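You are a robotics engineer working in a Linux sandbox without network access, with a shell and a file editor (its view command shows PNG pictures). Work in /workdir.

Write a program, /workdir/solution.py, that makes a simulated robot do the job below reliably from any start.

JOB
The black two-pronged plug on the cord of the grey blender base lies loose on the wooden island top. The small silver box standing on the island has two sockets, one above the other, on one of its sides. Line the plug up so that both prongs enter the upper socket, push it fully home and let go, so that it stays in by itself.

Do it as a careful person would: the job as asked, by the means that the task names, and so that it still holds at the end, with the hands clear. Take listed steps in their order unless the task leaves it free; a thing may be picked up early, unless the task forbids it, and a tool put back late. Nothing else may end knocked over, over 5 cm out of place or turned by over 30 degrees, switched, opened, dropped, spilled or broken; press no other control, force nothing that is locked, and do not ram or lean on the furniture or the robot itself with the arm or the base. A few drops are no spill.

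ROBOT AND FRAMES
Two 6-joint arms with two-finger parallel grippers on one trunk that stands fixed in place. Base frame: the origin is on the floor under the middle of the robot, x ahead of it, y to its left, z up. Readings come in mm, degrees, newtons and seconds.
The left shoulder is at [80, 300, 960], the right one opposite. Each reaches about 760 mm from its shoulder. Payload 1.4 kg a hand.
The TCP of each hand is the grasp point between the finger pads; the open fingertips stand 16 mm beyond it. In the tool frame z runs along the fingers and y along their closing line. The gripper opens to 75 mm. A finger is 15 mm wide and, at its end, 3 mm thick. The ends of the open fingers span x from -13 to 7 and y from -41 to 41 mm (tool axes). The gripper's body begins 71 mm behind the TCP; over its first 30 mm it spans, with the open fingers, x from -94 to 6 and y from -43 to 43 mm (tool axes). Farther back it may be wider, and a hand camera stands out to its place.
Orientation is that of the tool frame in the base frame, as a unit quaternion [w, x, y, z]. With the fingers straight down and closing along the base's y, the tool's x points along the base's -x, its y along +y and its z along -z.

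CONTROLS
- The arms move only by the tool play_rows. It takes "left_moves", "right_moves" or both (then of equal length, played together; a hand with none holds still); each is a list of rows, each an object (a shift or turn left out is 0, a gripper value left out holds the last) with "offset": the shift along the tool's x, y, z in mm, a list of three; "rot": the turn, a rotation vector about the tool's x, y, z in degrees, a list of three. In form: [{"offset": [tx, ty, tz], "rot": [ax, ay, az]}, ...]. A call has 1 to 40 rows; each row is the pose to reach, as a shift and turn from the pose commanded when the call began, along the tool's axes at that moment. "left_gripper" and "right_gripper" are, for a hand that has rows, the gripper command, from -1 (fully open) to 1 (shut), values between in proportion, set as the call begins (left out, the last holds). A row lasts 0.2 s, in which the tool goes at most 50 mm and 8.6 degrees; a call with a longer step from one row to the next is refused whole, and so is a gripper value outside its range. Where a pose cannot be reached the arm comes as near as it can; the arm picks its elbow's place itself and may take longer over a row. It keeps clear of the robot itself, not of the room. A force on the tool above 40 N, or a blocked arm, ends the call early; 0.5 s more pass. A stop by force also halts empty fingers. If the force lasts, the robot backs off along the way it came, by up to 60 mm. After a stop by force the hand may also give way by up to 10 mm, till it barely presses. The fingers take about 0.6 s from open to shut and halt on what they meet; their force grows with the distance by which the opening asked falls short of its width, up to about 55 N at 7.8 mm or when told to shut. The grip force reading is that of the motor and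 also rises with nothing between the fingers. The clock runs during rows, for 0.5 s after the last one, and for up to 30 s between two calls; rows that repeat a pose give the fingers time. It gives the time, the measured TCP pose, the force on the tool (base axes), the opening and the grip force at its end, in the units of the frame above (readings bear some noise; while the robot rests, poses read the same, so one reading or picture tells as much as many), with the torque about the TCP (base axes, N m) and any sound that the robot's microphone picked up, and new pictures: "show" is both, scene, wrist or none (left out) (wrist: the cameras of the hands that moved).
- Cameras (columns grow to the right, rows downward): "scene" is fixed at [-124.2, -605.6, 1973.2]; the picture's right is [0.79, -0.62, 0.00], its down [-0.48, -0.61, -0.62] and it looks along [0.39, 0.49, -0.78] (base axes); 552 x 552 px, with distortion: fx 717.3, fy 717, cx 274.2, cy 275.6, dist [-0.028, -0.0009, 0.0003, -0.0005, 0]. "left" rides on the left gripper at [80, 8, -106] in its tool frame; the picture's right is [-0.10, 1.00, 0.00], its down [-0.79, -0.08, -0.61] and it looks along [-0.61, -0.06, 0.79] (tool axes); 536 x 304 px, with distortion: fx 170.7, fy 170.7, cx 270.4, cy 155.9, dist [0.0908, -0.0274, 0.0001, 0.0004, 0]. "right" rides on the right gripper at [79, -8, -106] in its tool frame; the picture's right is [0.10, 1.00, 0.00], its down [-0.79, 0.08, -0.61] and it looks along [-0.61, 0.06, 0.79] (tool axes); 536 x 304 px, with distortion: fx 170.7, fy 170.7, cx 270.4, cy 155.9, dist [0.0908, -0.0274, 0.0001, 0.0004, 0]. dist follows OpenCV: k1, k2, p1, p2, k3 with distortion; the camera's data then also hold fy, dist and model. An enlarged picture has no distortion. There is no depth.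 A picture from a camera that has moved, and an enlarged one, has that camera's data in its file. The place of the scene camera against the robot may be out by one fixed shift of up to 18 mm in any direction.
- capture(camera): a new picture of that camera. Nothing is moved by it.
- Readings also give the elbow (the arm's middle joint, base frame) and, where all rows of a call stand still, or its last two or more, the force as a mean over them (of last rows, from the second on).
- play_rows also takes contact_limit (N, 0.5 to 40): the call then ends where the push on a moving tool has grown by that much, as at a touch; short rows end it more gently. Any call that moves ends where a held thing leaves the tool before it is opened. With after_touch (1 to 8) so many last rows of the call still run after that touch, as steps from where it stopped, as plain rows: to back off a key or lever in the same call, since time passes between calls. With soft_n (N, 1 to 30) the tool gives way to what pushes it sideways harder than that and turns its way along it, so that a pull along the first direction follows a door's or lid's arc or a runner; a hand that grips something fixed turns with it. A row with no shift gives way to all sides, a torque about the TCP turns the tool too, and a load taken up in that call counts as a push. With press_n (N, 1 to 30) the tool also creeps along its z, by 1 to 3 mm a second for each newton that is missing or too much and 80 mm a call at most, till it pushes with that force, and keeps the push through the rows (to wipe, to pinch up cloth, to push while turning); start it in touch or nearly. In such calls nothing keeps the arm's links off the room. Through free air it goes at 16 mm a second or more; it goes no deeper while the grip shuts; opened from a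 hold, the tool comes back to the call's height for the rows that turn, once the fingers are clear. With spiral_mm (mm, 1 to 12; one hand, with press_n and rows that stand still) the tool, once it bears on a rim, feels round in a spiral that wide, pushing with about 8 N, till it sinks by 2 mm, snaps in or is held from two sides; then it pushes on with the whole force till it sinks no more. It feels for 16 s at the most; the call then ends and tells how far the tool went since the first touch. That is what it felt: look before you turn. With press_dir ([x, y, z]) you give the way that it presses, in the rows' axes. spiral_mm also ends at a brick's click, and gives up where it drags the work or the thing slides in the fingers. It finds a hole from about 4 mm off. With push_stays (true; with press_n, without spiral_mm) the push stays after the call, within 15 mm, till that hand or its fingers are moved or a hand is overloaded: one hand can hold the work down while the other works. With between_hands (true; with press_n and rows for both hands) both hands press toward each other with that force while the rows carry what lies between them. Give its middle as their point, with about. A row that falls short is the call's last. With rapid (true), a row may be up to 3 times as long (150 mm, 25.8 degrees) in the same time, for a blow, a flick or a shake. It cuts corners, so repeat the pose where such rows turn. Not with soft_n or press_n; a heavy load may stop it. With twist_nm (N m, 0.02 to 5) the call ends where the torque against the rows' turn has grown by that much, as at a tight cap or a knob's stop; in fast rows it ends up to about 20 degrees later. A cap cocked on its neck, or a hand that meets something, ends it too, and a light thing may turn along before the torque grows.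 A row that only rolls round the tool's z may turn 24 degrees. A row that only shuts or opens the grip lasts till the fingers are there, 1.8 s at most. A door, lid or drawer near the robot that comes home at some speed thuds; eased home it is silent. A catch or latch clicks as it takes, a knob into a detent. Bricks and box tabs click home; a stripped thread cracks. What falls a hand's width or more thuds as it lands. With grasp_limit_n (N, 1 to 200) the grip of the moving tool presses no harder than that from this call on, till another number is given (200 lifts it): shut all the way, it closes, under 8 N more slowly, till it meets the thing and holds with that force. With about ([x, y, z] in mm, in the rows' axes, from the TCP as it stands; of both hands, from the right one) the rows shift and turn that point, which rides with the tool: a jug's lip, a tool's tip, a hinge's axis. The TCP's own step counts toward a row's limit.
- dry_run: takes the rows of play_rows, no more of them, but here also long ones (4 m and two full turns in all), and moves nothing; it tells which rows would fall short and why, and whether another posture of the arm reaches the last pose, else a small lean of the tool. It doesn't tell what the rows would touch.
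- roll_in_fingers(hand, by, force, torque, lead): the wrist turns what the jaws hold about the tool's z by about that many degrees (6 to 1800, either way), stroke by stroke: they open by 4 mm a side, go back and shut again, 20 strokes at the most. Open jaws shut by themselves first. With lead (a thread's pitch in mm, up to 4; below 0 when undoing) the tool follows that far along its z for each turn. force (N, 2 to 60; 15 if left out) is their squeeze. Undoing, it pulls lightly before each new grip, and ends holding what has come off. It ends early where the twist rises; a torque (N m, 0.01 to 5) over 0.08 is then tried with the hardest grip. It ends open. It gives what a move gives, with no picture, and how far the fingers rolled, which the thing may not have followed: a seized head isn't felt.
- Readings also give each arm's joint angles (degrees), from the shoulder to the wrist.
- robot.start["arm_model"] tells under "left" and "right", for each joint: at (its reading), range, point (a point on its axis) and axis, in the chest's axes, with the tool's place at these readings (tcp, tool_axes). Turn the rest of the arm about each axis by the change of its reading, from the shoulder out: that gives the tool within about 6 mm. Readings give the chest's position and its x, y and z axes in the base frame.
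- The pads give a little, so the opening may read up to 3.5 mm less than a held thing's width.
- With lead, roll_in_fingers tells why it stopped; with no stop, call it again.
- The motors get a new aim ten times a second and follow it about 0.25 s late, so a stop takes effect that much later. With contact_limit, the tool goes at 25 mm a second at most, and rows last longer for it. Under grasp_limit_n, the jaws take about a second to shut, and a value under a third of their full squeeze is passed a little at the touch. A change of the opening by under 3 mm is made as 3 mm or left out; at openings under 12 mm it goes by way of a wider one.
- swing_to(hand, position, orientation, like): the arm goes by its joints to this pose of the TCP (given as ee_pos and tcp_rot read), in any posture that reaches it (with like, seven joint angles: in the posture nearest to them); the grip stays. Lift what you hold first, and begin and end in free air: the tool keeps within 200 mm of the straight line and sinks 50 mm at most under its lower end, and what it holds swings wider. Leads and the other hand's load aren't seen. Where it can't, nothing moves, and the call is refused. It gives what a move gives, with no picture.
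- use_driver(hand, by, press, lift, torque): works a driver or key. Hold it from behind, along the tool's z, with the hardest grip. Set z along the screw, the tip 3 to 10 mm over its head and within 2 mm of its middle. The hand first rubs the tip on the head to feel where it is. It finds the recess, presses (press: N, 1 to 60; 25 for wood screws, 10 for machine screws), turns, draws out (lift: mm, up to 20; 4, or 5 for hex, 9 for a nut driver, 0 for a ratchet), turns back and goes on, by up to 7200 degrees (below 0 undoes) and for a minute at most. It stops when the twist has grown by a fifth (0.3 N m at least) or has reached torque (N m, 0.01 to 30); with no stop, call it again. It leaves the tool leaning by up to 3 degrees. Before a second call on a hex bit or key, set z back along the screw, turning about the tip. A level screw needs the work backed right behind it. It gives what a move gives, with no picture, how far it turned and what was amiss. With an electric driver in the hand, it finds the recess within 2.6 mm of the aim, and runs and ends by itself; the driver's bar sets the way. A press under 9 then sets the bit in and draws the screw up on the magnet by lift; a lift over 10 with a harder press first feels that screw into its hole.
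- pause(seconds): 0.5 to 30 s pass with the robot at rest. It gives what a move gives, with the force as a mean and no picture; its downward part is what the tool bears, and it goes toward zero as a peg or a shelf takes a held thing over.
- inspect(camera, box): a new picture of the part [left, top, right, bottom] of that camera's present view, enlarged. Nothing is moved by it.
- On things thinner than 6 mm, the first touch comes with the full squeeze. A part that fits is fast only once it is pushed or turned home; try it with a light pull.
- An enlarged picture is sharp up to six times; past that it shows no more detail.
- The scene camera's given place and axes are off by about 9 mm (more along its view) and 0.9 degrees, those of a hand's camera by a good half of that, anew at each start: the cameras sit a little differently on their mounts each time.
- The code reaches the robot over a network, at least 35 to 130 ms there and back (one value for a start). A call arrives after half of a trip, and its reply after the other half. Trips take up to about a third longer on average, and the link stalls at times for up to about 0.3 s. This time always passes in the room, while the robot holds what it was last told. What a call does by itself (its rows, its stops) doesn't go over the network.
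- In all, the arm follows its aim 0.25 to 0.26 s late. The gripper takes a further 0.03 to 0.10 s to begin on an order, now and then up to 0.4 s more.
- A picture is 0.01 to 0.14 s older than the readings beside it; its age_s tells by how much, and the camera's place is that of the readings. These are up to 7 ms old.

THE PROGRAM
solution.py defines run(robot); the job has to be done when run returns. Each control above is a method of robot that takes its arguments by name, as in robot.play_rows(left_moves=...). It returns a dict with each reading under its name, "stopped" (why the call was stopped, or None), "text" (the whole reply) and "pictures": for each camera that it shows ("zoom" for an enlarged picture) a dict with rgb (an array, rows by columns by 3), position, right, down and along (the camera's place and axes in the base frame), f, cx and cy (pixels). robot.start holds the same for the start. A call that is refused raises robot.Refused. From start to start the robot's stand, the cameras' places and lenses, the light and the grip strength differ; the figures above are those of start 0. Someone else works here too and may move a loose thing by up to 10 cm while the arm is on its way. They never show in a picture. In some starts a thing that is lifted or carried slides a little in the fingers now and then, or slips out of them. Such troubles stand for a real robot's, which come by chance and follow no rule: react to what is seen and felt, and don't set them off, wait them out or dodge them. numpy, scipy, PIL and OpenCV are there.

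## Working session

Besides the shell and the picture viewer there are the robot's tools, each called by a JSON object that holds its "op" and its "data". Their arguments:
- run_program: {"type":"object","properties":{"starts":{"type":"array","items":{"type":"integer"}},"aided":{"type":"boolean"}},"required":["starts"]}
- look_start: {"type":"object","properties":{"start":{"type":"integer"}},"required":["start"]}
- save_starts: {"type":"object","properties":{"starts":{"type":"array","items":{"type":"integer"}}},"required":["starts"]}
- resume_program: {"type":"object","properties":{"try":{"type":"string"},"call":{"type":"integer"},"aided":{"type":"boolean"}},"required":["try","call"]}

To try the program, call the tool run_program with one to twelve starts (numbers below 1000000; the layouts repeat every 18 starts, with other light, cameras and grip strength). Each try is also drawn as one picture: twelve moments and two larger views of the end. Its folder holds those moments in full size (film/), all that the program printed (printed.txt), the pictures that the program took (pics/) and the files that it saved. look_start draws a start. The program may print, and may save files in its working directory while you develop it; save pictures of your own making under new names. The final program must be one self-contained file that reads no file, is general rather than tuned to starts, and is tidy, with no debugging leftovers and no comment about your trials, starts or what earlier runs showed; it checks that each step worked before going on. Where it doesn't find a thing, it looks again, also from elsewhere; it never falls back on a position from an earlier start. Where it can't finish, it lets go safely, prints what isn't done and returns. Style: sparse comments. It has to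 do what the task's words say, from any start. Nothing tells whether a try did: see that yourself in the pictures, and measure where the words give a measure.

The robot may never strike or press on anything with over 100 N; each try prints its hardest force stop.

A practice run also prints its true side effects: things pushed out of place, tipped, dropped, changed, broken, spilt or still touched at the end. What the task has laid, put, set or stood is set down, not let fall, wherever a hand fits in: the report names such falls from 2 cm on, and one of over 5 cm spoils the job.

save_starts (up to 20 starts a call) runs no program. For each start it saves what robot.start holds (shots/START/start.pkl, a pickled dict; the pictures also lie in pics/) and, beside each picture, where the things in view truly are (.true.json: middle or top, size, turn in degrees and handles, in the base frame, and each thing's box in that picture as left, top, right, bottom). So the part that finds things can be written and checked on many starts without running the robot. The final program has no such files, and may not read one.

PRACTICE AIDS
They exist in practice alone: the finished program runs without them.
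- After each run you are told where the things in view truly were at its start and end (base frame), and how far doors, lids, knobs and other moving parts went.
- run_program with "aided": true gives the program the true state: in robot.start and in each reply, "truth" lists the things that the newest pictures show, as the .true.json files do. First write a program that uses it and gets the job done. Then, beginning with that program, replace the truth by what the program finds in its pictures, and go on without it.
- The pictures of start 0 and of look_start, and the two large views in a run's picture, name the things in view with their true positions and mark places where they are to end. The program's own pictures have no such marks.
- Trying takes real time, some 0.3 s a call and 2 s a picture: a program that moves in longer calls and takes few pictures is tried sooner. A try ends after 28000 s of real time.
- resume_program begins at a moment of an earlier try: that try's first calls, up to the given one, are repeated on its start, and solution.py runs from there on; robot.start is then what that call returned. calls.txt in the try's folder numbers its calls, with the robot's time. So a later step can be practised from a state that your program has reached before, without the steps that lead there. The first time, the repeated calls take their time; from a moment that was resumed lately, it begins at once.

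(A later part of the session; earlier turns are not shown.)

View /workdir/tmp/v.png

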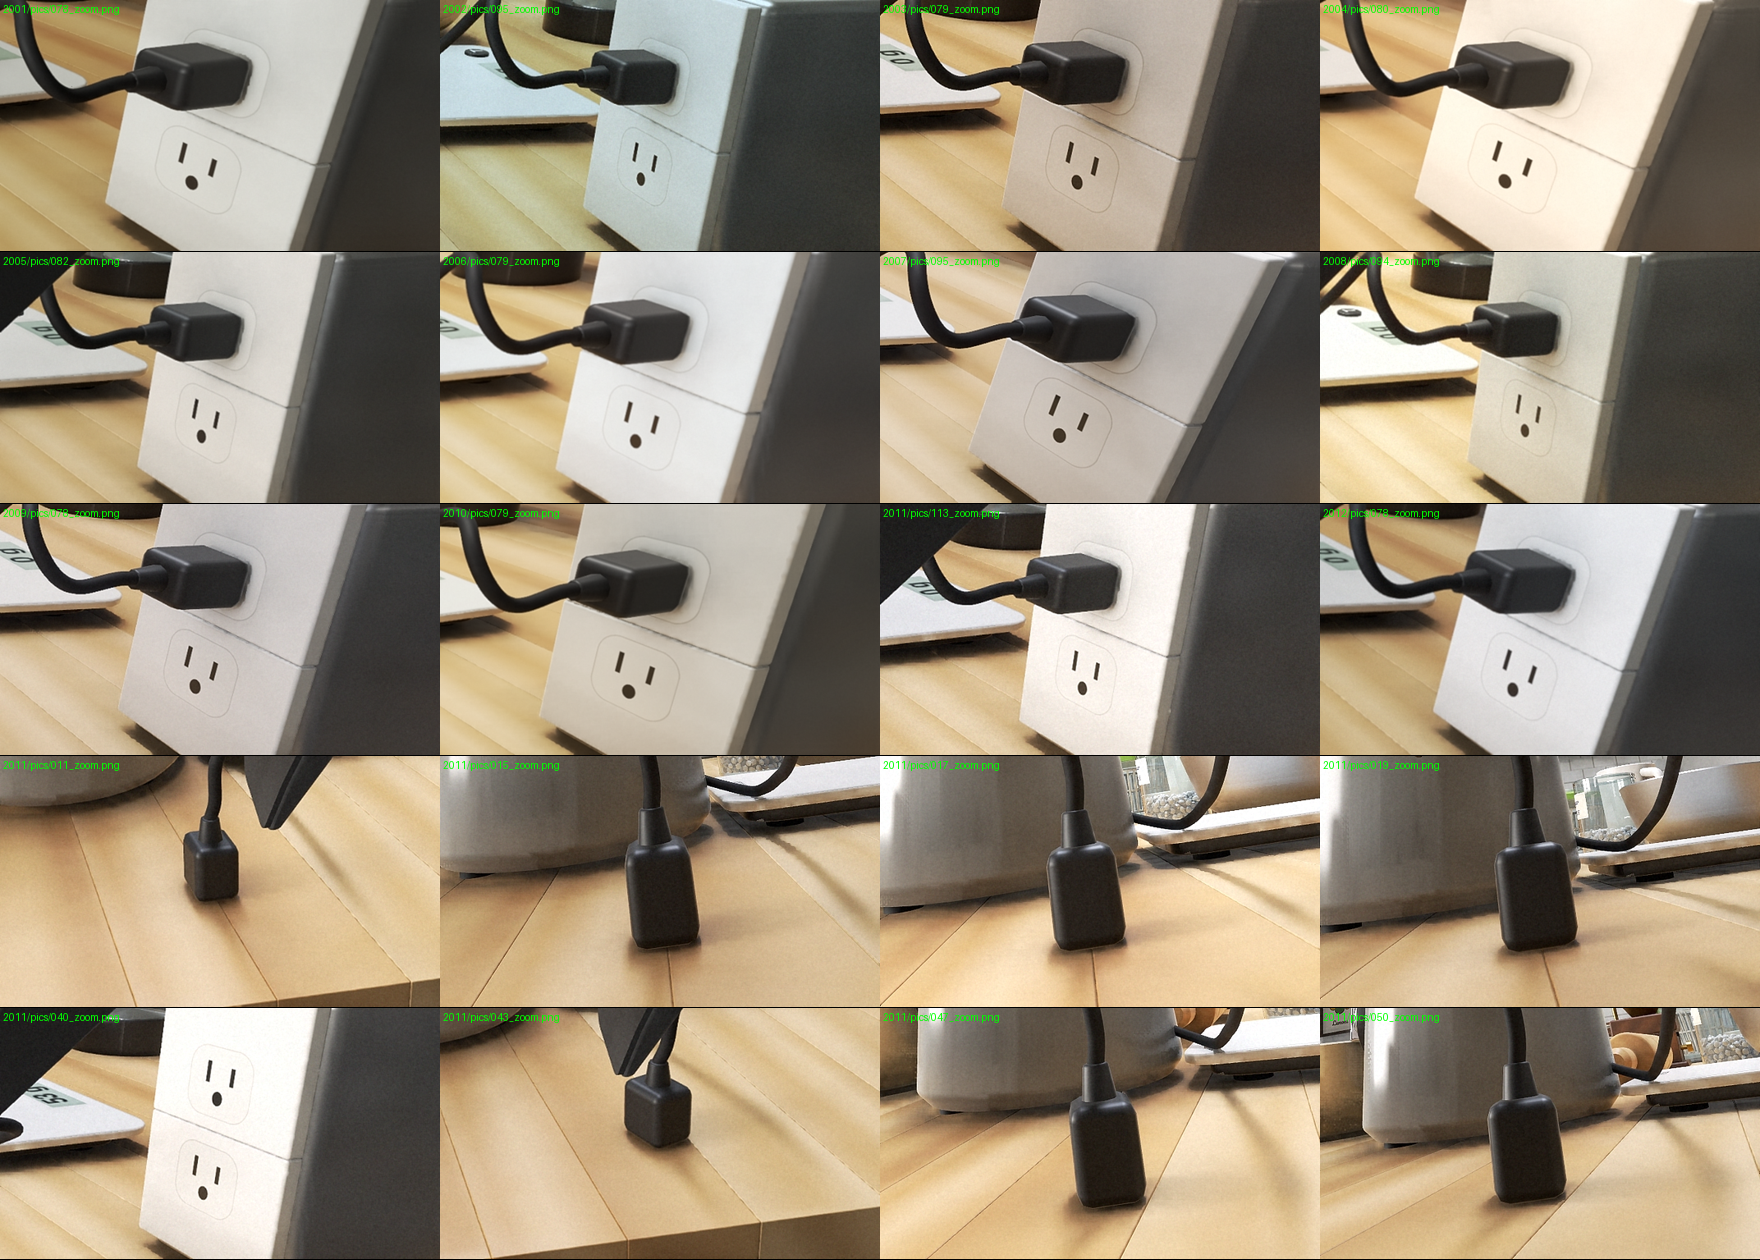

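{"op": "run_program", "data": {"starts": [50019,50020,50021,50022,50023,50024,731405,731406,731407,731408,731409,731410]}}

```text
start 50019: the program ran to its end; ended at 126 s after 103 calls; force stops 0; side effects: none; picture: runs/045_start50019/film.png
truly, at the start (base frame, mm): blender plug middle [600.0, 100.0, 918.0], turned -179.0 degrees; island outlet upper socket middle [590.0, -76.0, 998.0], turned -180.0 degrees; wind-up timer middle [629.0, 372.0, 942.0], turned 20.0 degrees; timer dial middle [639.0, 345.0, 944.0], turned to 0.0 degrees (shut 0.0, open 300.0); thing middle [590.0, -130.0, 965.0], turned -180.0 degrees; blender cord middle [657.0, 57.0, 949.0]; blender speed dial middle [780.0, 243.0, 985.0], turned to 0.0 degrees (shut 0.0, open 120.0); blender middle [780.0, 150.0, 975.0], turned -180.0 degrees; blender drive middle [780.0, 150.0, 1046.0], turned to -0.0 degrees (shut 0.0, open 180.0)
truly, at the end (base frame, mm): blender plug middle [590.0, -55.0, 989.0], turned 180.0 degrees; island outlet upper socket middle [590.0, -76.0, 998.0], turned -180.0 degrees; thing middle [590.0, -130.0, 965.0], turned -180.0 degrees; timer dial middle [639.0, 345.0, 944.0], turned to 0.0 degrees (shut 0.0, open 300.0); wind-up timer middle [629.0, 372.0, 942.0], turned 20.0 degrees; blender cord middle [666.0, 14.0, 972.0]; blender drive middle [780.0, 150.0, 1046.0], turned to -0.0 degrees (shut 0.0, open 180.0); blender speed dial middle [780.0, 243.0, 985.0], turned to 0.0 degrees (shut 0.0, open 120.0); blender middle [780.0, 150.0, 975.0], turned -180.0 degrees
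truly, parts that move: timer dial turns from 0 (shut) to 300 (open) degrees: 0 at the start, 0 to 0 on the way, 0 at the end; blender speed dial turns from 0 (shut) to 120 (open) degrees: 0 at the start, 0 to 0 on the way, 0 at the end; blender drive turns from 0 (shut) to 180 (open) degrees: -0 at the start, -0 to -0 on the way, -0 at the end; kitchen scale tare button slides from 0 (shut) to 2 (open) mm: -0 at the start, -0 to -0 on the way, -0 at the end
Starting over: the plug cannot be made out in the hand

start 50020: the program ran to its end; ended at 72 s after 66 calls; force stops 0; side effects: none; picture: runs/045_start50020/film.png
truly, at the start (base frame, mm): blender plug middle [550.0, 100.0, 918.0], turned -179.0 degrees; island outlet upper socket middle [540.0, -76.0, 998.0], turned -180.0 degrees; wind-up timer middle [579.0, 372.0, 942.0], turned 20.0 degrees; timer dial middle [589.0, 345.0, 944.0], turned to 0.0 degrees (shut 0.0, open 300.0); thing middle [540.0, -130.0, 965.0], turned -180.0 degrees; blender cord middle [607.0, 57.0, 949.0]; blender speed dial middle [730.0, 243.0, 985.0], turned to 0.0 degrees (shut 0.0, open 120.0); blender middle [730.0, 150.0, 975.0], turned -180.0 degrees; lid drawer middle [765.0, 239.0, 759.0], slid to 0.0 (shut 0.0, open 330.0); blender drive middle [730.0, 150.0, 1046.0], turned to -0.0 degrees (shut 0.0, open 180.0); mashing bowl middle [800.0, 330.0, 936.0], turned 180.0 degrees; kitchen scale middle [770.0, -50.0, 909.0], turned 0.0 degrees
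truly, at the end (base frame, mm): blender plug middle [540.0, -55.0, 989.0], turned 180.0 degrees; island outlet upper socket middle [540.0, -76.0, 998.0], turned -180.0 degrees; thing middle [540.0, -130.0, 965.0], turned -180.0 degrees; timer dial middle [589.0, 345.0, 944.0], turned to 0.0 degrees (shut 0.0, open 300.0); wind-up timer middle [579.0, 372.0, 942.0], turned 20.0 degrees; blender cord middle [616.0, 13.0, 972.0]; blender drive middle [730.0, 150.0, 1046.0], turned to -0.0 degrees (shut 0.0, open 180.0); blender speed dial middle [730.0, 243.0, 985.0], turned to 0.0 degrees (shut 0.0, open 120.0); blender middle [730.0, 150.0, 975.0], turned -180.0 degrees; kitchen scale middle [770.0, -50.0, 909.0], turned 0.0 degrees
truly, parts that move: timer dial turns from 0 (shut) to 300 (open) degrees: 0 at the start, 0 to 0 on the way, 0 at the end; blender speed dial turns from 0 (shut) to 120 (open) degrees: 0 at the start, 0 to 0 on the way, 0 at the end; lid drawer slides from 0 (shut) to 330 (open) mm: 0 at the start, 0 to 0 on the way, 0 at the end; blender drive turns from 0 (shut) to 180 (open) degrees: -0 at the start, -0 to -0 on the way, -0 at the end; kitchen scale tare button slides from 0 (shut) to 2 (open) mm: -0 at the start, -0 to -0 on the way, -0 at the end

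start 50021: the program ran to its end; ended at 118 s after 98 calls; force stops 0; side effects: none; picture: runs/045_start50021/film.png
truly, at the start (base frame, mm): blender plug middle [550.0, 100.0, 918.0], turned -179.0 degrees; island outlet upper socket middle [540.0, -76.0, 998.0], turned -180.0 degrees; wind-up timer middle [579.0, 372.0, 942.0], turned 20.0 degrees; timer dial middle [589.0, 345.0, 944.0], turned to 0.0 degrees (shut 0.0, open 300.0); thing middle [540.0, -130.0, 965.0], turned -180.0 degrees; blender cord middle [607.0, 57.0, 949.0]; blender middle [730.0, 150.0, 975.0], turned -180.0 degrees; blender drive middle [730.0, 150.0, 1046.0], turned to -0.0 degrees (shut 0.0, open 180.0); boiled potato middle [798.0, 334.0, 926.0]; mashing bowl middle [800.0, 330.0, 936.0], turned 180.0 degrees; kitchen scale middle [770.0, -50.0, 909.0], turned 0.0 degrees
truly, at the end (base frame, mm): blender plug middle [540.0, -55.0, 989.0], turned 180.0 degrees; island outlet upper socket middle [540.0, -76.0, 998.0], turned -180.0 degrees; thing middle [540.0, -130.0, 965.0], turned -180.0 degrees; timer dial middle [589.0, 345.0, 944.0], turned to 0.0 degrees (shut 0.0, open 300.0); wind-up timer middle [579.0, 372.0, 942.0], turned 20.0 degrees; blender cord middle [615.0, 14.0, 971.0]; blender drive middle [730.0, 150.0, 1046.0], turned to 0.0 degrees (shut 0.0, open 180.0); blender speed dial middle [730.0, 243.0, 985.0], turned to 0.0 degrees (shut 0.0, open 120.0); blender middle [730.0, 150.0, 975.0], turned -180.0 degrees; mashing bowl middle [800.0, 330.0, 936.0], turned 180.0 degrees; boiled potato middle [798.0, 334.0, 926.0]; kitchen scale middle [770.0, -50.0, 909.0], turned 0.0 degrees
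truly, parts that move: timer dial turns from 0 (shut) to 300 (open) degrees: 0 at the start, 0 to 0 on the way, 0 at the end; blender drive turns from 0 (shut) to 180 (open) degrees: -0 at the start, -0 to -0 on the way, 0 at the end; blender speed dial turns from 0 (shut) to 120 (open) degrees: 0 at the start, 0 to 0 on the way, 0 at the end; kitchen scale tare button slides from 0 (shut) to 2 (open) mm: -0 at the start, -0 to -0 on the way, -0 at the end
Starting over: the plug cannot be made out in the hand

start 50022: the program ran to its end; ended at 78 s after 66 calls; force stops 0; side effects: none; picture: runs/045_start50022/film.png
truly, at the start (base frame, mm): blender plug middle [500.0, 100.0, 918.0], turned -179.0 degrees; island outlet upper socket middle [490.0, -76.0, 998.0], turned -180.0 degrees; wind-up timer middle [529.0, 372.0, 942.0], turned 20.0 degrees; timer dial middle [539.0, 345.0, 944.0], turned to 0.0 degrees (shut 0.0, open 300.0); thing middle [490.0, -130.0, 965.0], turned -180.0 degrees; blender cord middle [557.0, 57.0, 949.0]; blender speed dial middle [680.0, 243.0, 985.0], turned to 0.0 degrees (shut 0.0, open 120.0); blender middle [680.0, 150.0, 975.0], turned -180.0 degrees; lid drawer middle [715.0, 239.0, 759.0], slid to 0.0 (shut 0.0, open 330.0); blender drive middle [680.0, 150.0, 1046.0], turned to -0.0 degrees (shut 0.0, open 180.0); boiled potato middle [748.0, 334.0, 926.0]; mashing bowl middle [750.0, 330.0, 936.0], turned 180.0 degrees
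truly, at the end (base frame, mm): blender plug middle [490.0, -55.0, 989.0], turned 180.0 degrees; island outlet upper socket middle [490.0, -76.0, 998.0], turned -180.0 degrees; timer dial middle [539.0, 345.0, 944.0], turned to 0.0 degrees (shut 0.0, open 300.0); wind-up timer middle [529.0, 372.0, 942.0], turned 20.0 degrees; thing middle [490.0, -130.0, 965.0], turned -180.0 degrees; blender cord middle [567.0, 11.0, 972.0]; blender drive middle [680.0, 150.0, 1046.0], turned to 0.0 degrees (shut 0.0, open 180.0); blender speed dial middle [680.0, 243.0, 985.0], turned to 0.0 degrees (shut 0.0, open 120.0); blender middle [680.0, 150.0, 975.0], turned 180.0 degrees; mashing bowl middle [750.0, 330.0, 936.0], turned 180.0 degrees; boiled potato middle [748.0, 334.0, 926.0]; kitchen scale middle [720.0, -50.0, 909.0], turned 0.0 degrees; lid drawer middle [715.0, 239.0, 759.0], slid to 0.0 (shut 0.0, open 330.0)
truly, parts that move: timer dial turns from 0 (shut) to 300 (open) degrees: 0 at the start, 0 to 0 on the way, 0 at the end; blender speed dial turns from 0 (shut) to 120 (open) degrees: 0 at the start, 0 to 0 on the way, 0 at the end; lid drawer slides from 0 (shut) to 330 (open) mm: 0 at the start, 0 to 0 on the way, 0 at the end; blender drive turns from 0 (shut) to 180 (open) degrees: -0 at the start, -0 to -0 on the way, 0 at the end; kitchen scale tare button slides from 0 (shut) to 2 (open) mm: -0 at the start, -0 to -0 on the way, -0 at the end

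start 50023: the program ran to its end; ended at 79 s after 65 calls; force stops 0; side effects: none; picture: runs/045_start50023/film.png
truly, at the start (base frame, mm): blender plug middle [600.0, 100.0, 918.0], turned -179.0 degrees; island outlet upper socket middle [590.0, -76.0, 998.0], turned -180.0 degrees; wind-up timer middle [629.0, 372.0, 942.0], turned 20.0 degrees; timer dial middle [639.0, 345.0, 944.0], turned to 0.0 degrees (shut 0.0, open 300.0); thing middle [590.0, -130.0, 965.0], turned -180.0 degrees; blender cord middle [657.0, 57.0, 949.0]; blender middle [780.0, 150.0, 975.0], turned -180.0 degrees; blender drive middle [780.0, 150.0, 1046.0], turned to -0.0 degrees (shut 0.0, open 180.0)
truly, at the end (base frame, mm): blender plug middle [590.0, -55.0, 989.0], turned 180.0 degrees; island outlet upper socket middle [590.0, -76.0, 998.0], turned -180.0 degrees; thing middle [590.0, -130.0, 965.0], turned -180.0 degrees; timer dial middle [639.0, 345.0, 944.0], turned to 0.0 degrees (shut 0.0, open 300.0); wind-up timer middle [629.0, 372.0, 942.0], turned 20.0 degrees; blender cord middle [666.0, 12.0, 972.0]; blender drive middle [780.0, 150.0, 1046.0], turned to 0.0 degrees (shut 0.0, open 180.0); blender middle [780.0, 150.0, 975.0], turned 180.0 degrees; blender speed dial middle [780.0, 243.0, 985.0], turned to 0.0 degrees (shut 0.0, open 120.0)
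truly, parts that move: timer dial turns from 0 (shut) to 300 (open) degrees: 0 at the start, 0 to 0 on the way, 0 at the end; blender drive turns from 0 (shut) to 180 (open) degrees: -0 at the start, -0 to -0 on the way, 0 at the end; blender speed dial turns from 0 (shut) to 120 (open) degrees: 0 at the start, 0 to 0 on the way, 0 at the end; kitchen scale tare button slides from 0 (shut) to 2 (open) mm: -0 at the start, -0 to -0 on the way, -0 at the end

start 50024: the program ran to its end; ended at 87 s after 85 calls; force stops 0; side effects: none; picture: runs/045_start50024/film.png
truly, at the start (base frame, mm): blender plug middle [550.0, 100.0, 918.0], turned -179.0 degrees; island outlet upper socket middle [540.0, -76.0, 998.0], turned -180.0 degrees; wind-up timer middle [579.0, 372.0, 942.0], turned 20.0 degrees; timer dial middle [589.0, 345.0, 944.0], turned to 0.0 degrees (shut 0.0, open 300.0); thing middle [540.0, -130.0, 965.0], turned -180.0 degrees; blender cord middle [607.0, 57.0, 949.0]; blender middle [730.0, 150.0, 975.0], turned -180.0 degrees; blender drive middle [730.0, 150.0, 1046.0], turned to -0.0 degrees (shut 0.0, open 180.0); boiled potato middle [798.0, 334.0, 926.0]; mashing bowl middle [800.0, 330.0, 936.0], turned 180.0 degrees
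truly, at the end (base frame, mm): blender plug middle [540.0, -55.0, 989.0], turned 180.0 degrees; island outlet upper socket middle [540.0, -76.0, 998.0], turned -180.0 degrees; thing middle [540.0, -130.0, 965.0], turned -180.0 degrees; timer dial middle [589.0, 345.0, 944.0], turned to 0.0 degrees (shut 0.0, open 300.0); wind-up timer middle [579.0, 372.0, 942.0], turned 20.0 degrees; blender cord middle [616.0, 13.0, 972.0]; blender drive middle [730.0, 150.0, 1046.0], turned to -0.0 degrees (shut 0.0, open 180.0); blender speed dial middle [730.0, 243.0, 985.0], turned to 0.0 degrees (shut 0.0, open 120.0); blender middle [730.0, 150.0, 975.0], turned -180.0 degrees
truly, parts that move: timer dial turns from 0 (shut) to 300 (open) degrees: 0 at the start, 0 to 0 on the way, 0 at the end; blender drive turns from 0 (shut) to 180 (open) degrees: -0 at the start, -0 to -0 on the way, -0 at the end; blender speed dial turns from 0 (shut) to 120 (open) degrees: 0 at the start, 0 to 0 on the way, 0 at the end; kitchen scale tare button slides from 0 (shut) to 2 (open) mm: -0 at the start, -0 to -0 on the way, -0 at the end

start 731405: the program ran to its end; ended at 67 s after 62 calls; force stops 0; side effects: none; picture: runs/045_start731405/film.png
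truly, at the start (base frame, mm): blender plug middle [550.0, 100.0, 918.0], turned -179.0 degrees; island outlet upper socket middle [540.0, -76.0, 998.0], turned -180.0 degrees; wind-up timer middle [579.0, 372.0, 942.0], turned 20.0 degrees; timer dial middle [589.0, 345.0, 944.0], turned to 0.0 degrees (shut 0.0, open 300.0); thing middle [540.0, -130.0, 965.0], turned -180.0 degrees; blender cord middle [607.0, 57.0, 949.0]; blender speed dial middle [730.0, 243.0, 985.0], turned to 0.0 degrees (shut 0.0, open 120.0); blender middle [730.0, 150.0, 975.0], turned -180.0 degrees; blender drive middle [730.0, 150.0, 1046.0], turned to -0.0 degrees (shut 0.0, open 180.0); boiled potato middle [798.0, 334.0, 926.0]; mashing bowl middle [800.0, 330.0, 936.0], turned 180.0 degrees
truly, at the end (base frame, mm): blender plug middle [540.0, -55.0, 989.0], turned 180.0 degrees; island outlet upper socket middle [540.0, -76.0, 998.0], turned -180.0 degrees; thing middle [540.0, -130.0, 965.0], turned -180.0 degrees; timer dial middle [589.0, 345.0, 944.0], turned to 0.0 degrees (shut 0.0, open 300.0); wind-up timer middle [579.0, 372.0, 942.0], turned 20.0 degrees; blender cord middle [616.0, 13.0, 972.0]; blender drive middle [730.0, 150.0, 1046.0], turned to -0.0 degrees (shut 0.0, open 180.0); blender speed dial middle [730.0, 243.0, 985.0], turned to 0.0 degrees (shut 0.0, open 120.0); blender middle [730.0, 150.0, 975.0], turned -180.0 degrees
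truly, parts that move: timer dial turns from 0 (shut) to 300 (open) degrees: 0 at the start, 0 to 0 on the way, 0 at the end; blender speed dial turns from 0 (shut) to 120 (open) degrees: 0 at the start, 0 to 0 on the way, 0 at the end; blender drive turns from 0 (shut) to 180 (open) degrees: -0 at the start, -0 to -0 on the way, -0 at the end; kitchen scale tare button slides from 0 (shut) to 2 (open) mm: -0 at the start, -0 to -0 on the way, -0 at the end

start 731406: the program ran to its end; ended at 70 s after 65 calls; force stops 0; side effects: none; picture: runs/045_start731406/film.png
truly, at the start (base frame, mm): blender plug middle [500.0, 100.0, 918.0], turned -179.0 degrees; island outlet upper socket middle [490.0, -76.0, 998.0], turned -180.0 degrees; wind-up timer middle [529.0, 372.0, 942.0], turned 20.0 degrees; thing middle [490.0, -130.0, 965.0], turned -180.0 degrees; blender cord middle [557.0, 57.0, 949.0]; blender speed dial middle [680.0, 243.0, 985.0], turned to 0.0 degrees (shut 0.0, open 120.0); blender middle [680.0, 150.0, 975.0], turned -180.0 degrees; blender drive middle [680.0, 150.0, 1046.0], turned to -0.0 degrees (shut 0.0, open 180.0); boiled potato middle [748.0, 334.0, 926.0]; mashing bowl middle [750.0, 330.0, 936.0], turned 180.0 degrees
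truly, at the end (base frame, mm): blender plug middle [490.0, -55.0, 989.0], turned 180.0 degrees; island outlet upper socket middle [490.0, -76.0, 998.0], turned -180.0 degrees; timer dial middle [539.0, 345.0, 944.0], turned to 0.0 degrees (shut 0.0, open 300.0); wind-up timer middle [529.0, 372.0, 942.0], turned 20.0 degrees; blender cord middle [565.0, 14.0, 971.0]; thing middle [490.0, -130.0, 965.0], turned -180.0 degrees; blender drive middle [680.0, 150.0, 1046.0], turned to -0.0 degrees (shut 0.0, open 180.0); blender speed dial middle [680.0, 243.0, 985.0], turned to 0.0 degrees (shut 0.0, open 120.0); blender middle [680.0, 150.0, 975.0], turned -180.0 degrees; mashing bowl middle [750.0, 330.0, 936.0], turned 180.0 degrees; boiled potato middle [748.0, 334.0, 926.0]; kitchen scale middle [720.0, -50.0, 909.0], turned 0.0 degrees
truly, parts that move: blender speed dial turns from 0 (shut) to 120 (open) degrees: 0 at the start, 0 to 0 on the way, 0 at the end; blender drive turns from 0 (shut) to 180 (open) degrees: -0 at the start, -0 to -0 on the way, -0 at the end; timer dial turns from 0 (shut) to 300 (open) degrees: 0 at the start, 0 to 0 on the way, 0 at the end; kitchen scale tare button slides from 0 (shut) to 2 (open) mm: -0 at the start, -0 to -0 on the way, -0 at the end

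start 731407: the program ran to its end; ended at 72 s after 67 calls; force stops 0; side effects: none; picture: runs/045_start731407/film.png
truly, at the start (base frame, mm): blender plug middle [600.0, 100.0, 918.0], turned -179.0 degrees; island outlet upper socket middle [590.0, -76.0, 998.0], turned -180.0 degrees; wind-up timer middle [629.0, 372.0, 942.0], turned 20.0 degrees; timer dial middle [639.0, 345.0, 944.0], turned to 0.0 degrees (shut 0.0, open 300.0); thing middle [590.0, -130.0, 965.0], turned -180.0 degrees; blender cord middle [657.0, 57.0, 949.0]; blender speed dial middle [780.0, 243.0, 985.0], turned to 0.0 degrees (shut 0.0, open 120.0); blender middle [780.0, 150.0, 975.0], turned -180.0 degrees; lid drawer middle [815.0, 239.0, 759.0], slid to 0.0 (shut 0.0, open 330.0); blender drive middle [780.0, 150.0, 1046.0], turned to -0.0 degrees (shut 0.0, open 180.0)
truly, at the end (base frame, mm): blender plug middle [590.0, -55.0, 989.0], turned 180.0 degrees; island outlet upper socket middle [590.0, -76.0, 998.0], turned -180.0 degrees; thing middle [590.0, -130.0, 965.0], turned -180.0 degrees; timer dial middle [639.0, 345.0, 944.0], turned to 0.0 degrees (shut 0.0, open 300.0); wind-up timer middle [629.0, 372.0, 942.0], turned 20.0 degrees; blender cord middle [666.0, 13.0, 972.0]; blender drive middle [780.0, 150.0, 1046.0], turned to -0.0 degrees (shut 0.0, open 180.0); blender speed dial middle [780.0, 243.0, 985.0], turned to 0.0 degrees (shut 0.0, open 120.0); blender middle [780.0, 150.0, 975.0], turned -180.0 degrees
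truly, parts that move: timer dial turns from 0 (shut) to 300 (open) degrees: 0 at the start, 0 to 0 on the way, 0 at the end; blender speed dial turns from 0 (shut) to 120 (open) degrees: 0 at the start, 0 to 0 on the way, 0 at the end; lid drawer slides from 0 (shut) to 330 (open) mm: 0 at the start, 0 to 0 on the way, 0 at the end; blender drive turns from 0 (shut) to 180 (open) degrees: -0 at the start, -0 to -0 on the way, -0 at the end; kitchen scale tare button slides from 0 (shut) to 2 (open) mm: -0 at the start, -0 to -0 on the way, -0 at the end

start 731408: the program ran to its end; ended at 70 s after 65 calls; force stops 0; side effects: none; picture: runs/045_start731408/film.png
truly, at the start (base frame, mm): blender plug middle [550.0, 100.0, 918.0], turned -179.0 degrees; island outlet upper socket middle [540.0, -76.0, 998.0], turned -180.0 degrees; wind-up timer middle [579.0, 372.0, 942.0], turned 20.0 degrees; timer dial middle [589.0, 345.0, 944.0], turned to 0.0 degrees (shut 0.0, open 300.0); thing middle [540.0, -130.0, 965.0], turned -180.0 degrees; blender cord middle [607.0, 57.0, 949.0]; blender speed dial middle [730.0, 243.0, 985.0], turned to 0.0 degrees (shut 0.0, open 120.0); blender middle [730.0, 150.0, 975.0], turned -180.0 degrees; blender drive middle [730.0, 150.0, 1046.0], turned to -0.0 degrees (shut 0.0, open 180.0); boiled potato middle [798.0, 334.0, 926.0]; mashing bowl middle [800.0, 330.0, 936.0], turned 180.0 degrees
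truly, at the end (base frame, mm): blender plug middle [540.0, -55.0, 989.0], turned 180.0 degrees; island outlet upper socket middle [540.0, -76.0, 998.0], turned -180.0 degrees; thing middle [540.0, -130.0, 965.0], turned -180.0 degrees; timer dial middle [589.0, 345.0, 944.0], turned to 0.0 degrees (shut 0.0, open 300.0); wind-up timer middle [579.0, 372.0, 942.0], turned 20.0 degrees; blender cord middle [616.0, 14.0, 972.0]; blender drive middle [730.0, 150.0, 1046.0], turned to -0.0 degrees (shut 0.0, open 180.0); blender speed dial middle [730.0, 243.0, 985.0], turned to 0.0 degrees (shut 0.0, open 120.0); blender middle [730.0, 150.0, 975.0], turned -180.0 degrees
truly, parts that move: timer dial turns from 0 (shut) to 300 (open) degrees: 0 at the start, 0 to 0 on the way, 0 at the end; blender speed dial turns from 0 (shut) to 120 (open) degrees: 0 at the start, 0 to 0 on the way, 0 at the end; blender drive turns from 0 (shut) to 180 (open) degrees: -0 at the start, -0 to -0 on the way, -0 at the end; kitchen scale tare button slides from 0 (shut) to 2 (open) mm: -0 at the start, -0 to -0 on the way, -0 at the end

start 731409: the program ran to its end; ended at 75 s after 66 calls; force stops 0; side effects: none; picture: runs/045_start731409/film.png
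truly, at the start (base frame, mm): blender plug middle [600.0, 100.0, 918.0], turned -179.0 degrees; island outlet upper socket middle [590.0, -76.0, 998.0], turned -180.0 degrees; wind-up timer middle [629.0, 372.0, 942.0], turned 20.0 degrees; timer dial middle [639.0, 345.0, 944.0], turned to 0.0 degrees (shut 0.0, open 300.0); thing middle [590.0, -130.0, 965.0], turned -180.0 degrees; blender cord middle [657.0, 57.0, 949.0]; blender speed dial middle [780.0, 243.0, 985.0], turned to 0.0 degrees (shut 0.0, open 120.0); blender middle [780.0, 150.0, 975.0], turned -180.0 degrees; blender drive middle [780.0, 150.0, 1046.0], turned to -0.0 degrees (shut 0.0, open 180.0)
truly, at the end (base frame, mm): blender plug middle [590.0, -55.0, 989.0], turned 180.0 degrees; island outlet upper socket middle [590.0, -76.0, 998.0], turned -180.0 degrees; thing middle [590.0, -130.0, 965.0], turned -180.0 degrees; timer dial middle [639.0, 345.0, 944.0], turned to 0.0 degrees (shut 0.0, open 300.0); wind-up timer middle [629.0, 372.0, 942.0], turned 20.0 degrees; blender cord middle [666.0, 14.0, 972.0]; blender drive middle [780.0, 150.0, 1046.0], turned to -0.0 degrees (shut 0.0, open 180.0); blender speed dial middle [780.0, 243.0, 985.0], turned to 0.0 degrees (shut 0.0, open 120.0); blender middle [780.0, 150.0, 975.0], turned -180.0 degrees
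truly, parts that move: timer dial turns from 0 (shut) to 300 (open) degrees: 0 at the start, 0 to 0 on the way, 0 at the end; blender speed dial turns from 0 (shut) to 120 (open) degrees: 0 at the start, 0 to 0 on the way, 0 at the end; blender drive turns from 0 (shut) to 180 (open) degrees: -0 at the start, -0 to -0 on the way, -0 at the end; kitchen scale tare button slides from 0 (shut) to 2 (open) mm: -0 at the start, -0 to -0 on the way, -0 at the end

start 731410: the program ran to its end; ended at 77 s after 66 calls; force stops 0; side effects: none; picture: runs/045_start731410/film.png
truly, at the start (base frame, mm): blender plug middle [550.0, 100.0, 918.0], turned -179.0 degrees; island outlet upper socket middle [540.0, -76.0, 998.0], turned -180.0 degrees; wind-up timer middle [579.0, 372.0, 942.0], turned 20.0 degrees; timer dial middle [589.0, 345.0, 944.0], turned to 0.0 degrees (shut 0.0, open 300.0); thing middle [540.0, -130.0, 965.0], turned -180.0 degrees; blender cord middle [607.0, 57.0, 949.0]; blender speed dial middle [730.0, 243.0, 985.0], turned to 0.0 degrees (shut 0.0, open 120.0); blender middle [730.0, 150.0, 975.0], turned -180.0 degrees; blender drive middle [730.0, 150.0, 1046.0], turned to -0.0 degrees (shut 0.0, open 180.0); boiled potato middle [798.0, 334.0, 926.0]; mashing bowl middle [800.0, 330.0, 936.0], turned 180.0 degrees
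truly, at the end (base frame, mm): blender plug middle [540.0, -55.0, 989.0], turned 180.0 degrees; island outlet upper socket middle [540.0, -76.0, 998.0], turned -180.0 degrees; thing middle [540.0, -130.0, 965.0], turned -180.0 degrees; timer dial middle [589.0, 345.0, 944.0], turned to 0.0 degrees (shut 0.0, open 300.0); wind-up timer middle [579.0, 372.0, 942.0], turned 20.0 degrees; blender cord middle [616.0, 14.0, 972.0]; blender drive middle [730.0, 150.0, 1046.0], turned to -0.0 degrees (shut 0.0, open 180.0); blender speed dial middle [730.0, 243.0, 985.0], turned to 0.0 degrees (shut 0.0, open 120.0); blender middle [730.0, 150.0, 975.0], turned -180.0 degrees
truly, parts that move: timer dial turns from 0 (shut) to 300 (open) degrees: 0 at the start, 0 to 0 on the way, 0 at the end; blender speed dial turns from 0 (shut) to 120 (open) degrees: 0 at the start, 0 to 0 on the way, 0 at the end; blender drive turns from 0 (shut) to 180 (open) degrees: -0 at the start, -0 to -0 on the way, -0 at the end; kitchen scale tare button slides from 0 (shut) to 2 (open) mm: -0 at the start, -0 to -0 on the way, -0 at the end
```

```bash
cd /workdir && python3 - <<'EOF'
from PIL import Image, ImageDraw
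import glob
l=[]
for s in (50019,50021):
    z=sorted(glob.glob(f'runs/045_start{s}/pics/*_zoom.png')); print([x[-12:-9] for x in z])
    l+=z[5:13]
W=Image.new('RGB',(4*440,4*252))
for i,f in enumerate(l):
    im=Image.open(f).convert('RGB').point(lambda x:255*(x/255)**0.75).resize((440,251)); ImageDraw.Draw(im).text((3,3),f.split('start')[1],fill=(0,255,0)); W.paste(im,((i%4)*440,(i//4)*252))
W.save('tmp/v.png')
EOF
md5sum solution.py tmp/solution_final_2.py runs/045_start50019/solution.py
```

```text
['003', '005', '006', '010', '014', '016', '018', '029', '032', '034', '047', '050', '054', '057', '059', '072', '075', '077', '078', '080', '081', '084', '085', '087', '088', '090', '091', '094', '095', '097', '123']
['003', '005', '009', '012', '015', '017', '028', '031', '033', '046', '049', '053', '055', '057', '067', '070', '072', '073', '075', '076', '079', '080', '082', '083', '085', '086', '088', '089', '092', '117']
ec9c70234b6b3c15df425177839924ab  solution.py
ec9c70234b6b3c15df425177839924ab  tmp/solution_final_2.py
ec9c70234b6b3c15df425177839924ab  runs/045_start50019/solution.py
```

View /workdir/tmp/v.png

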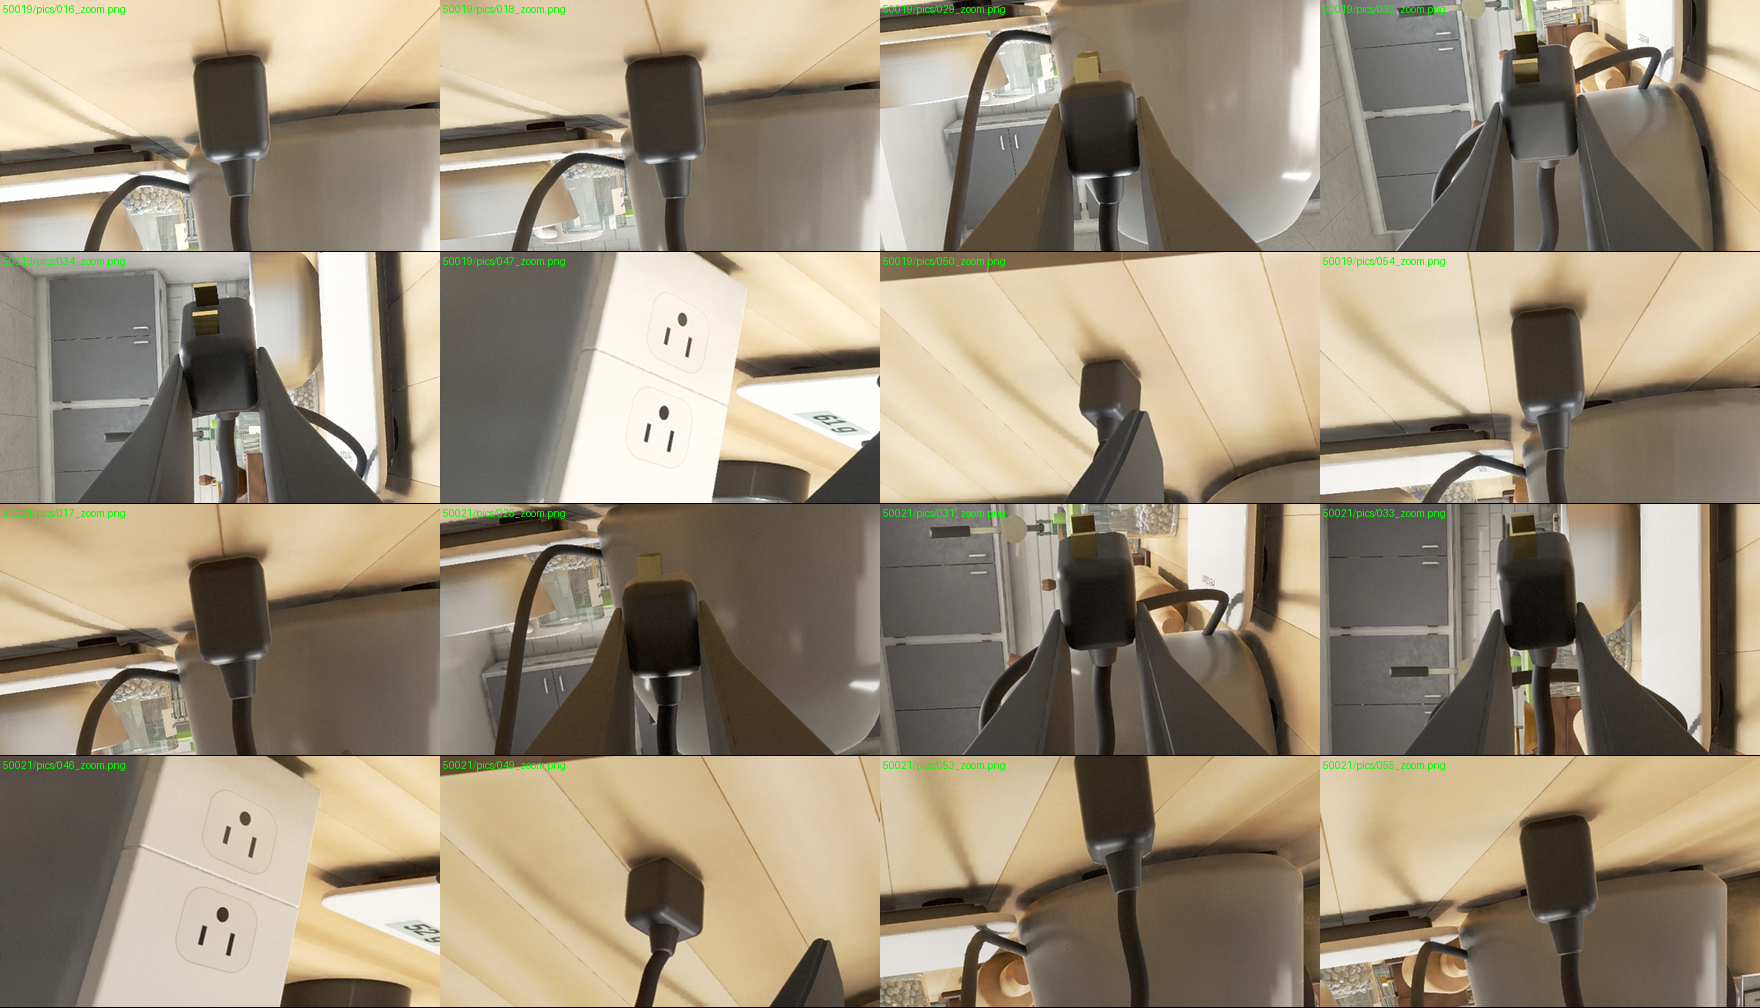

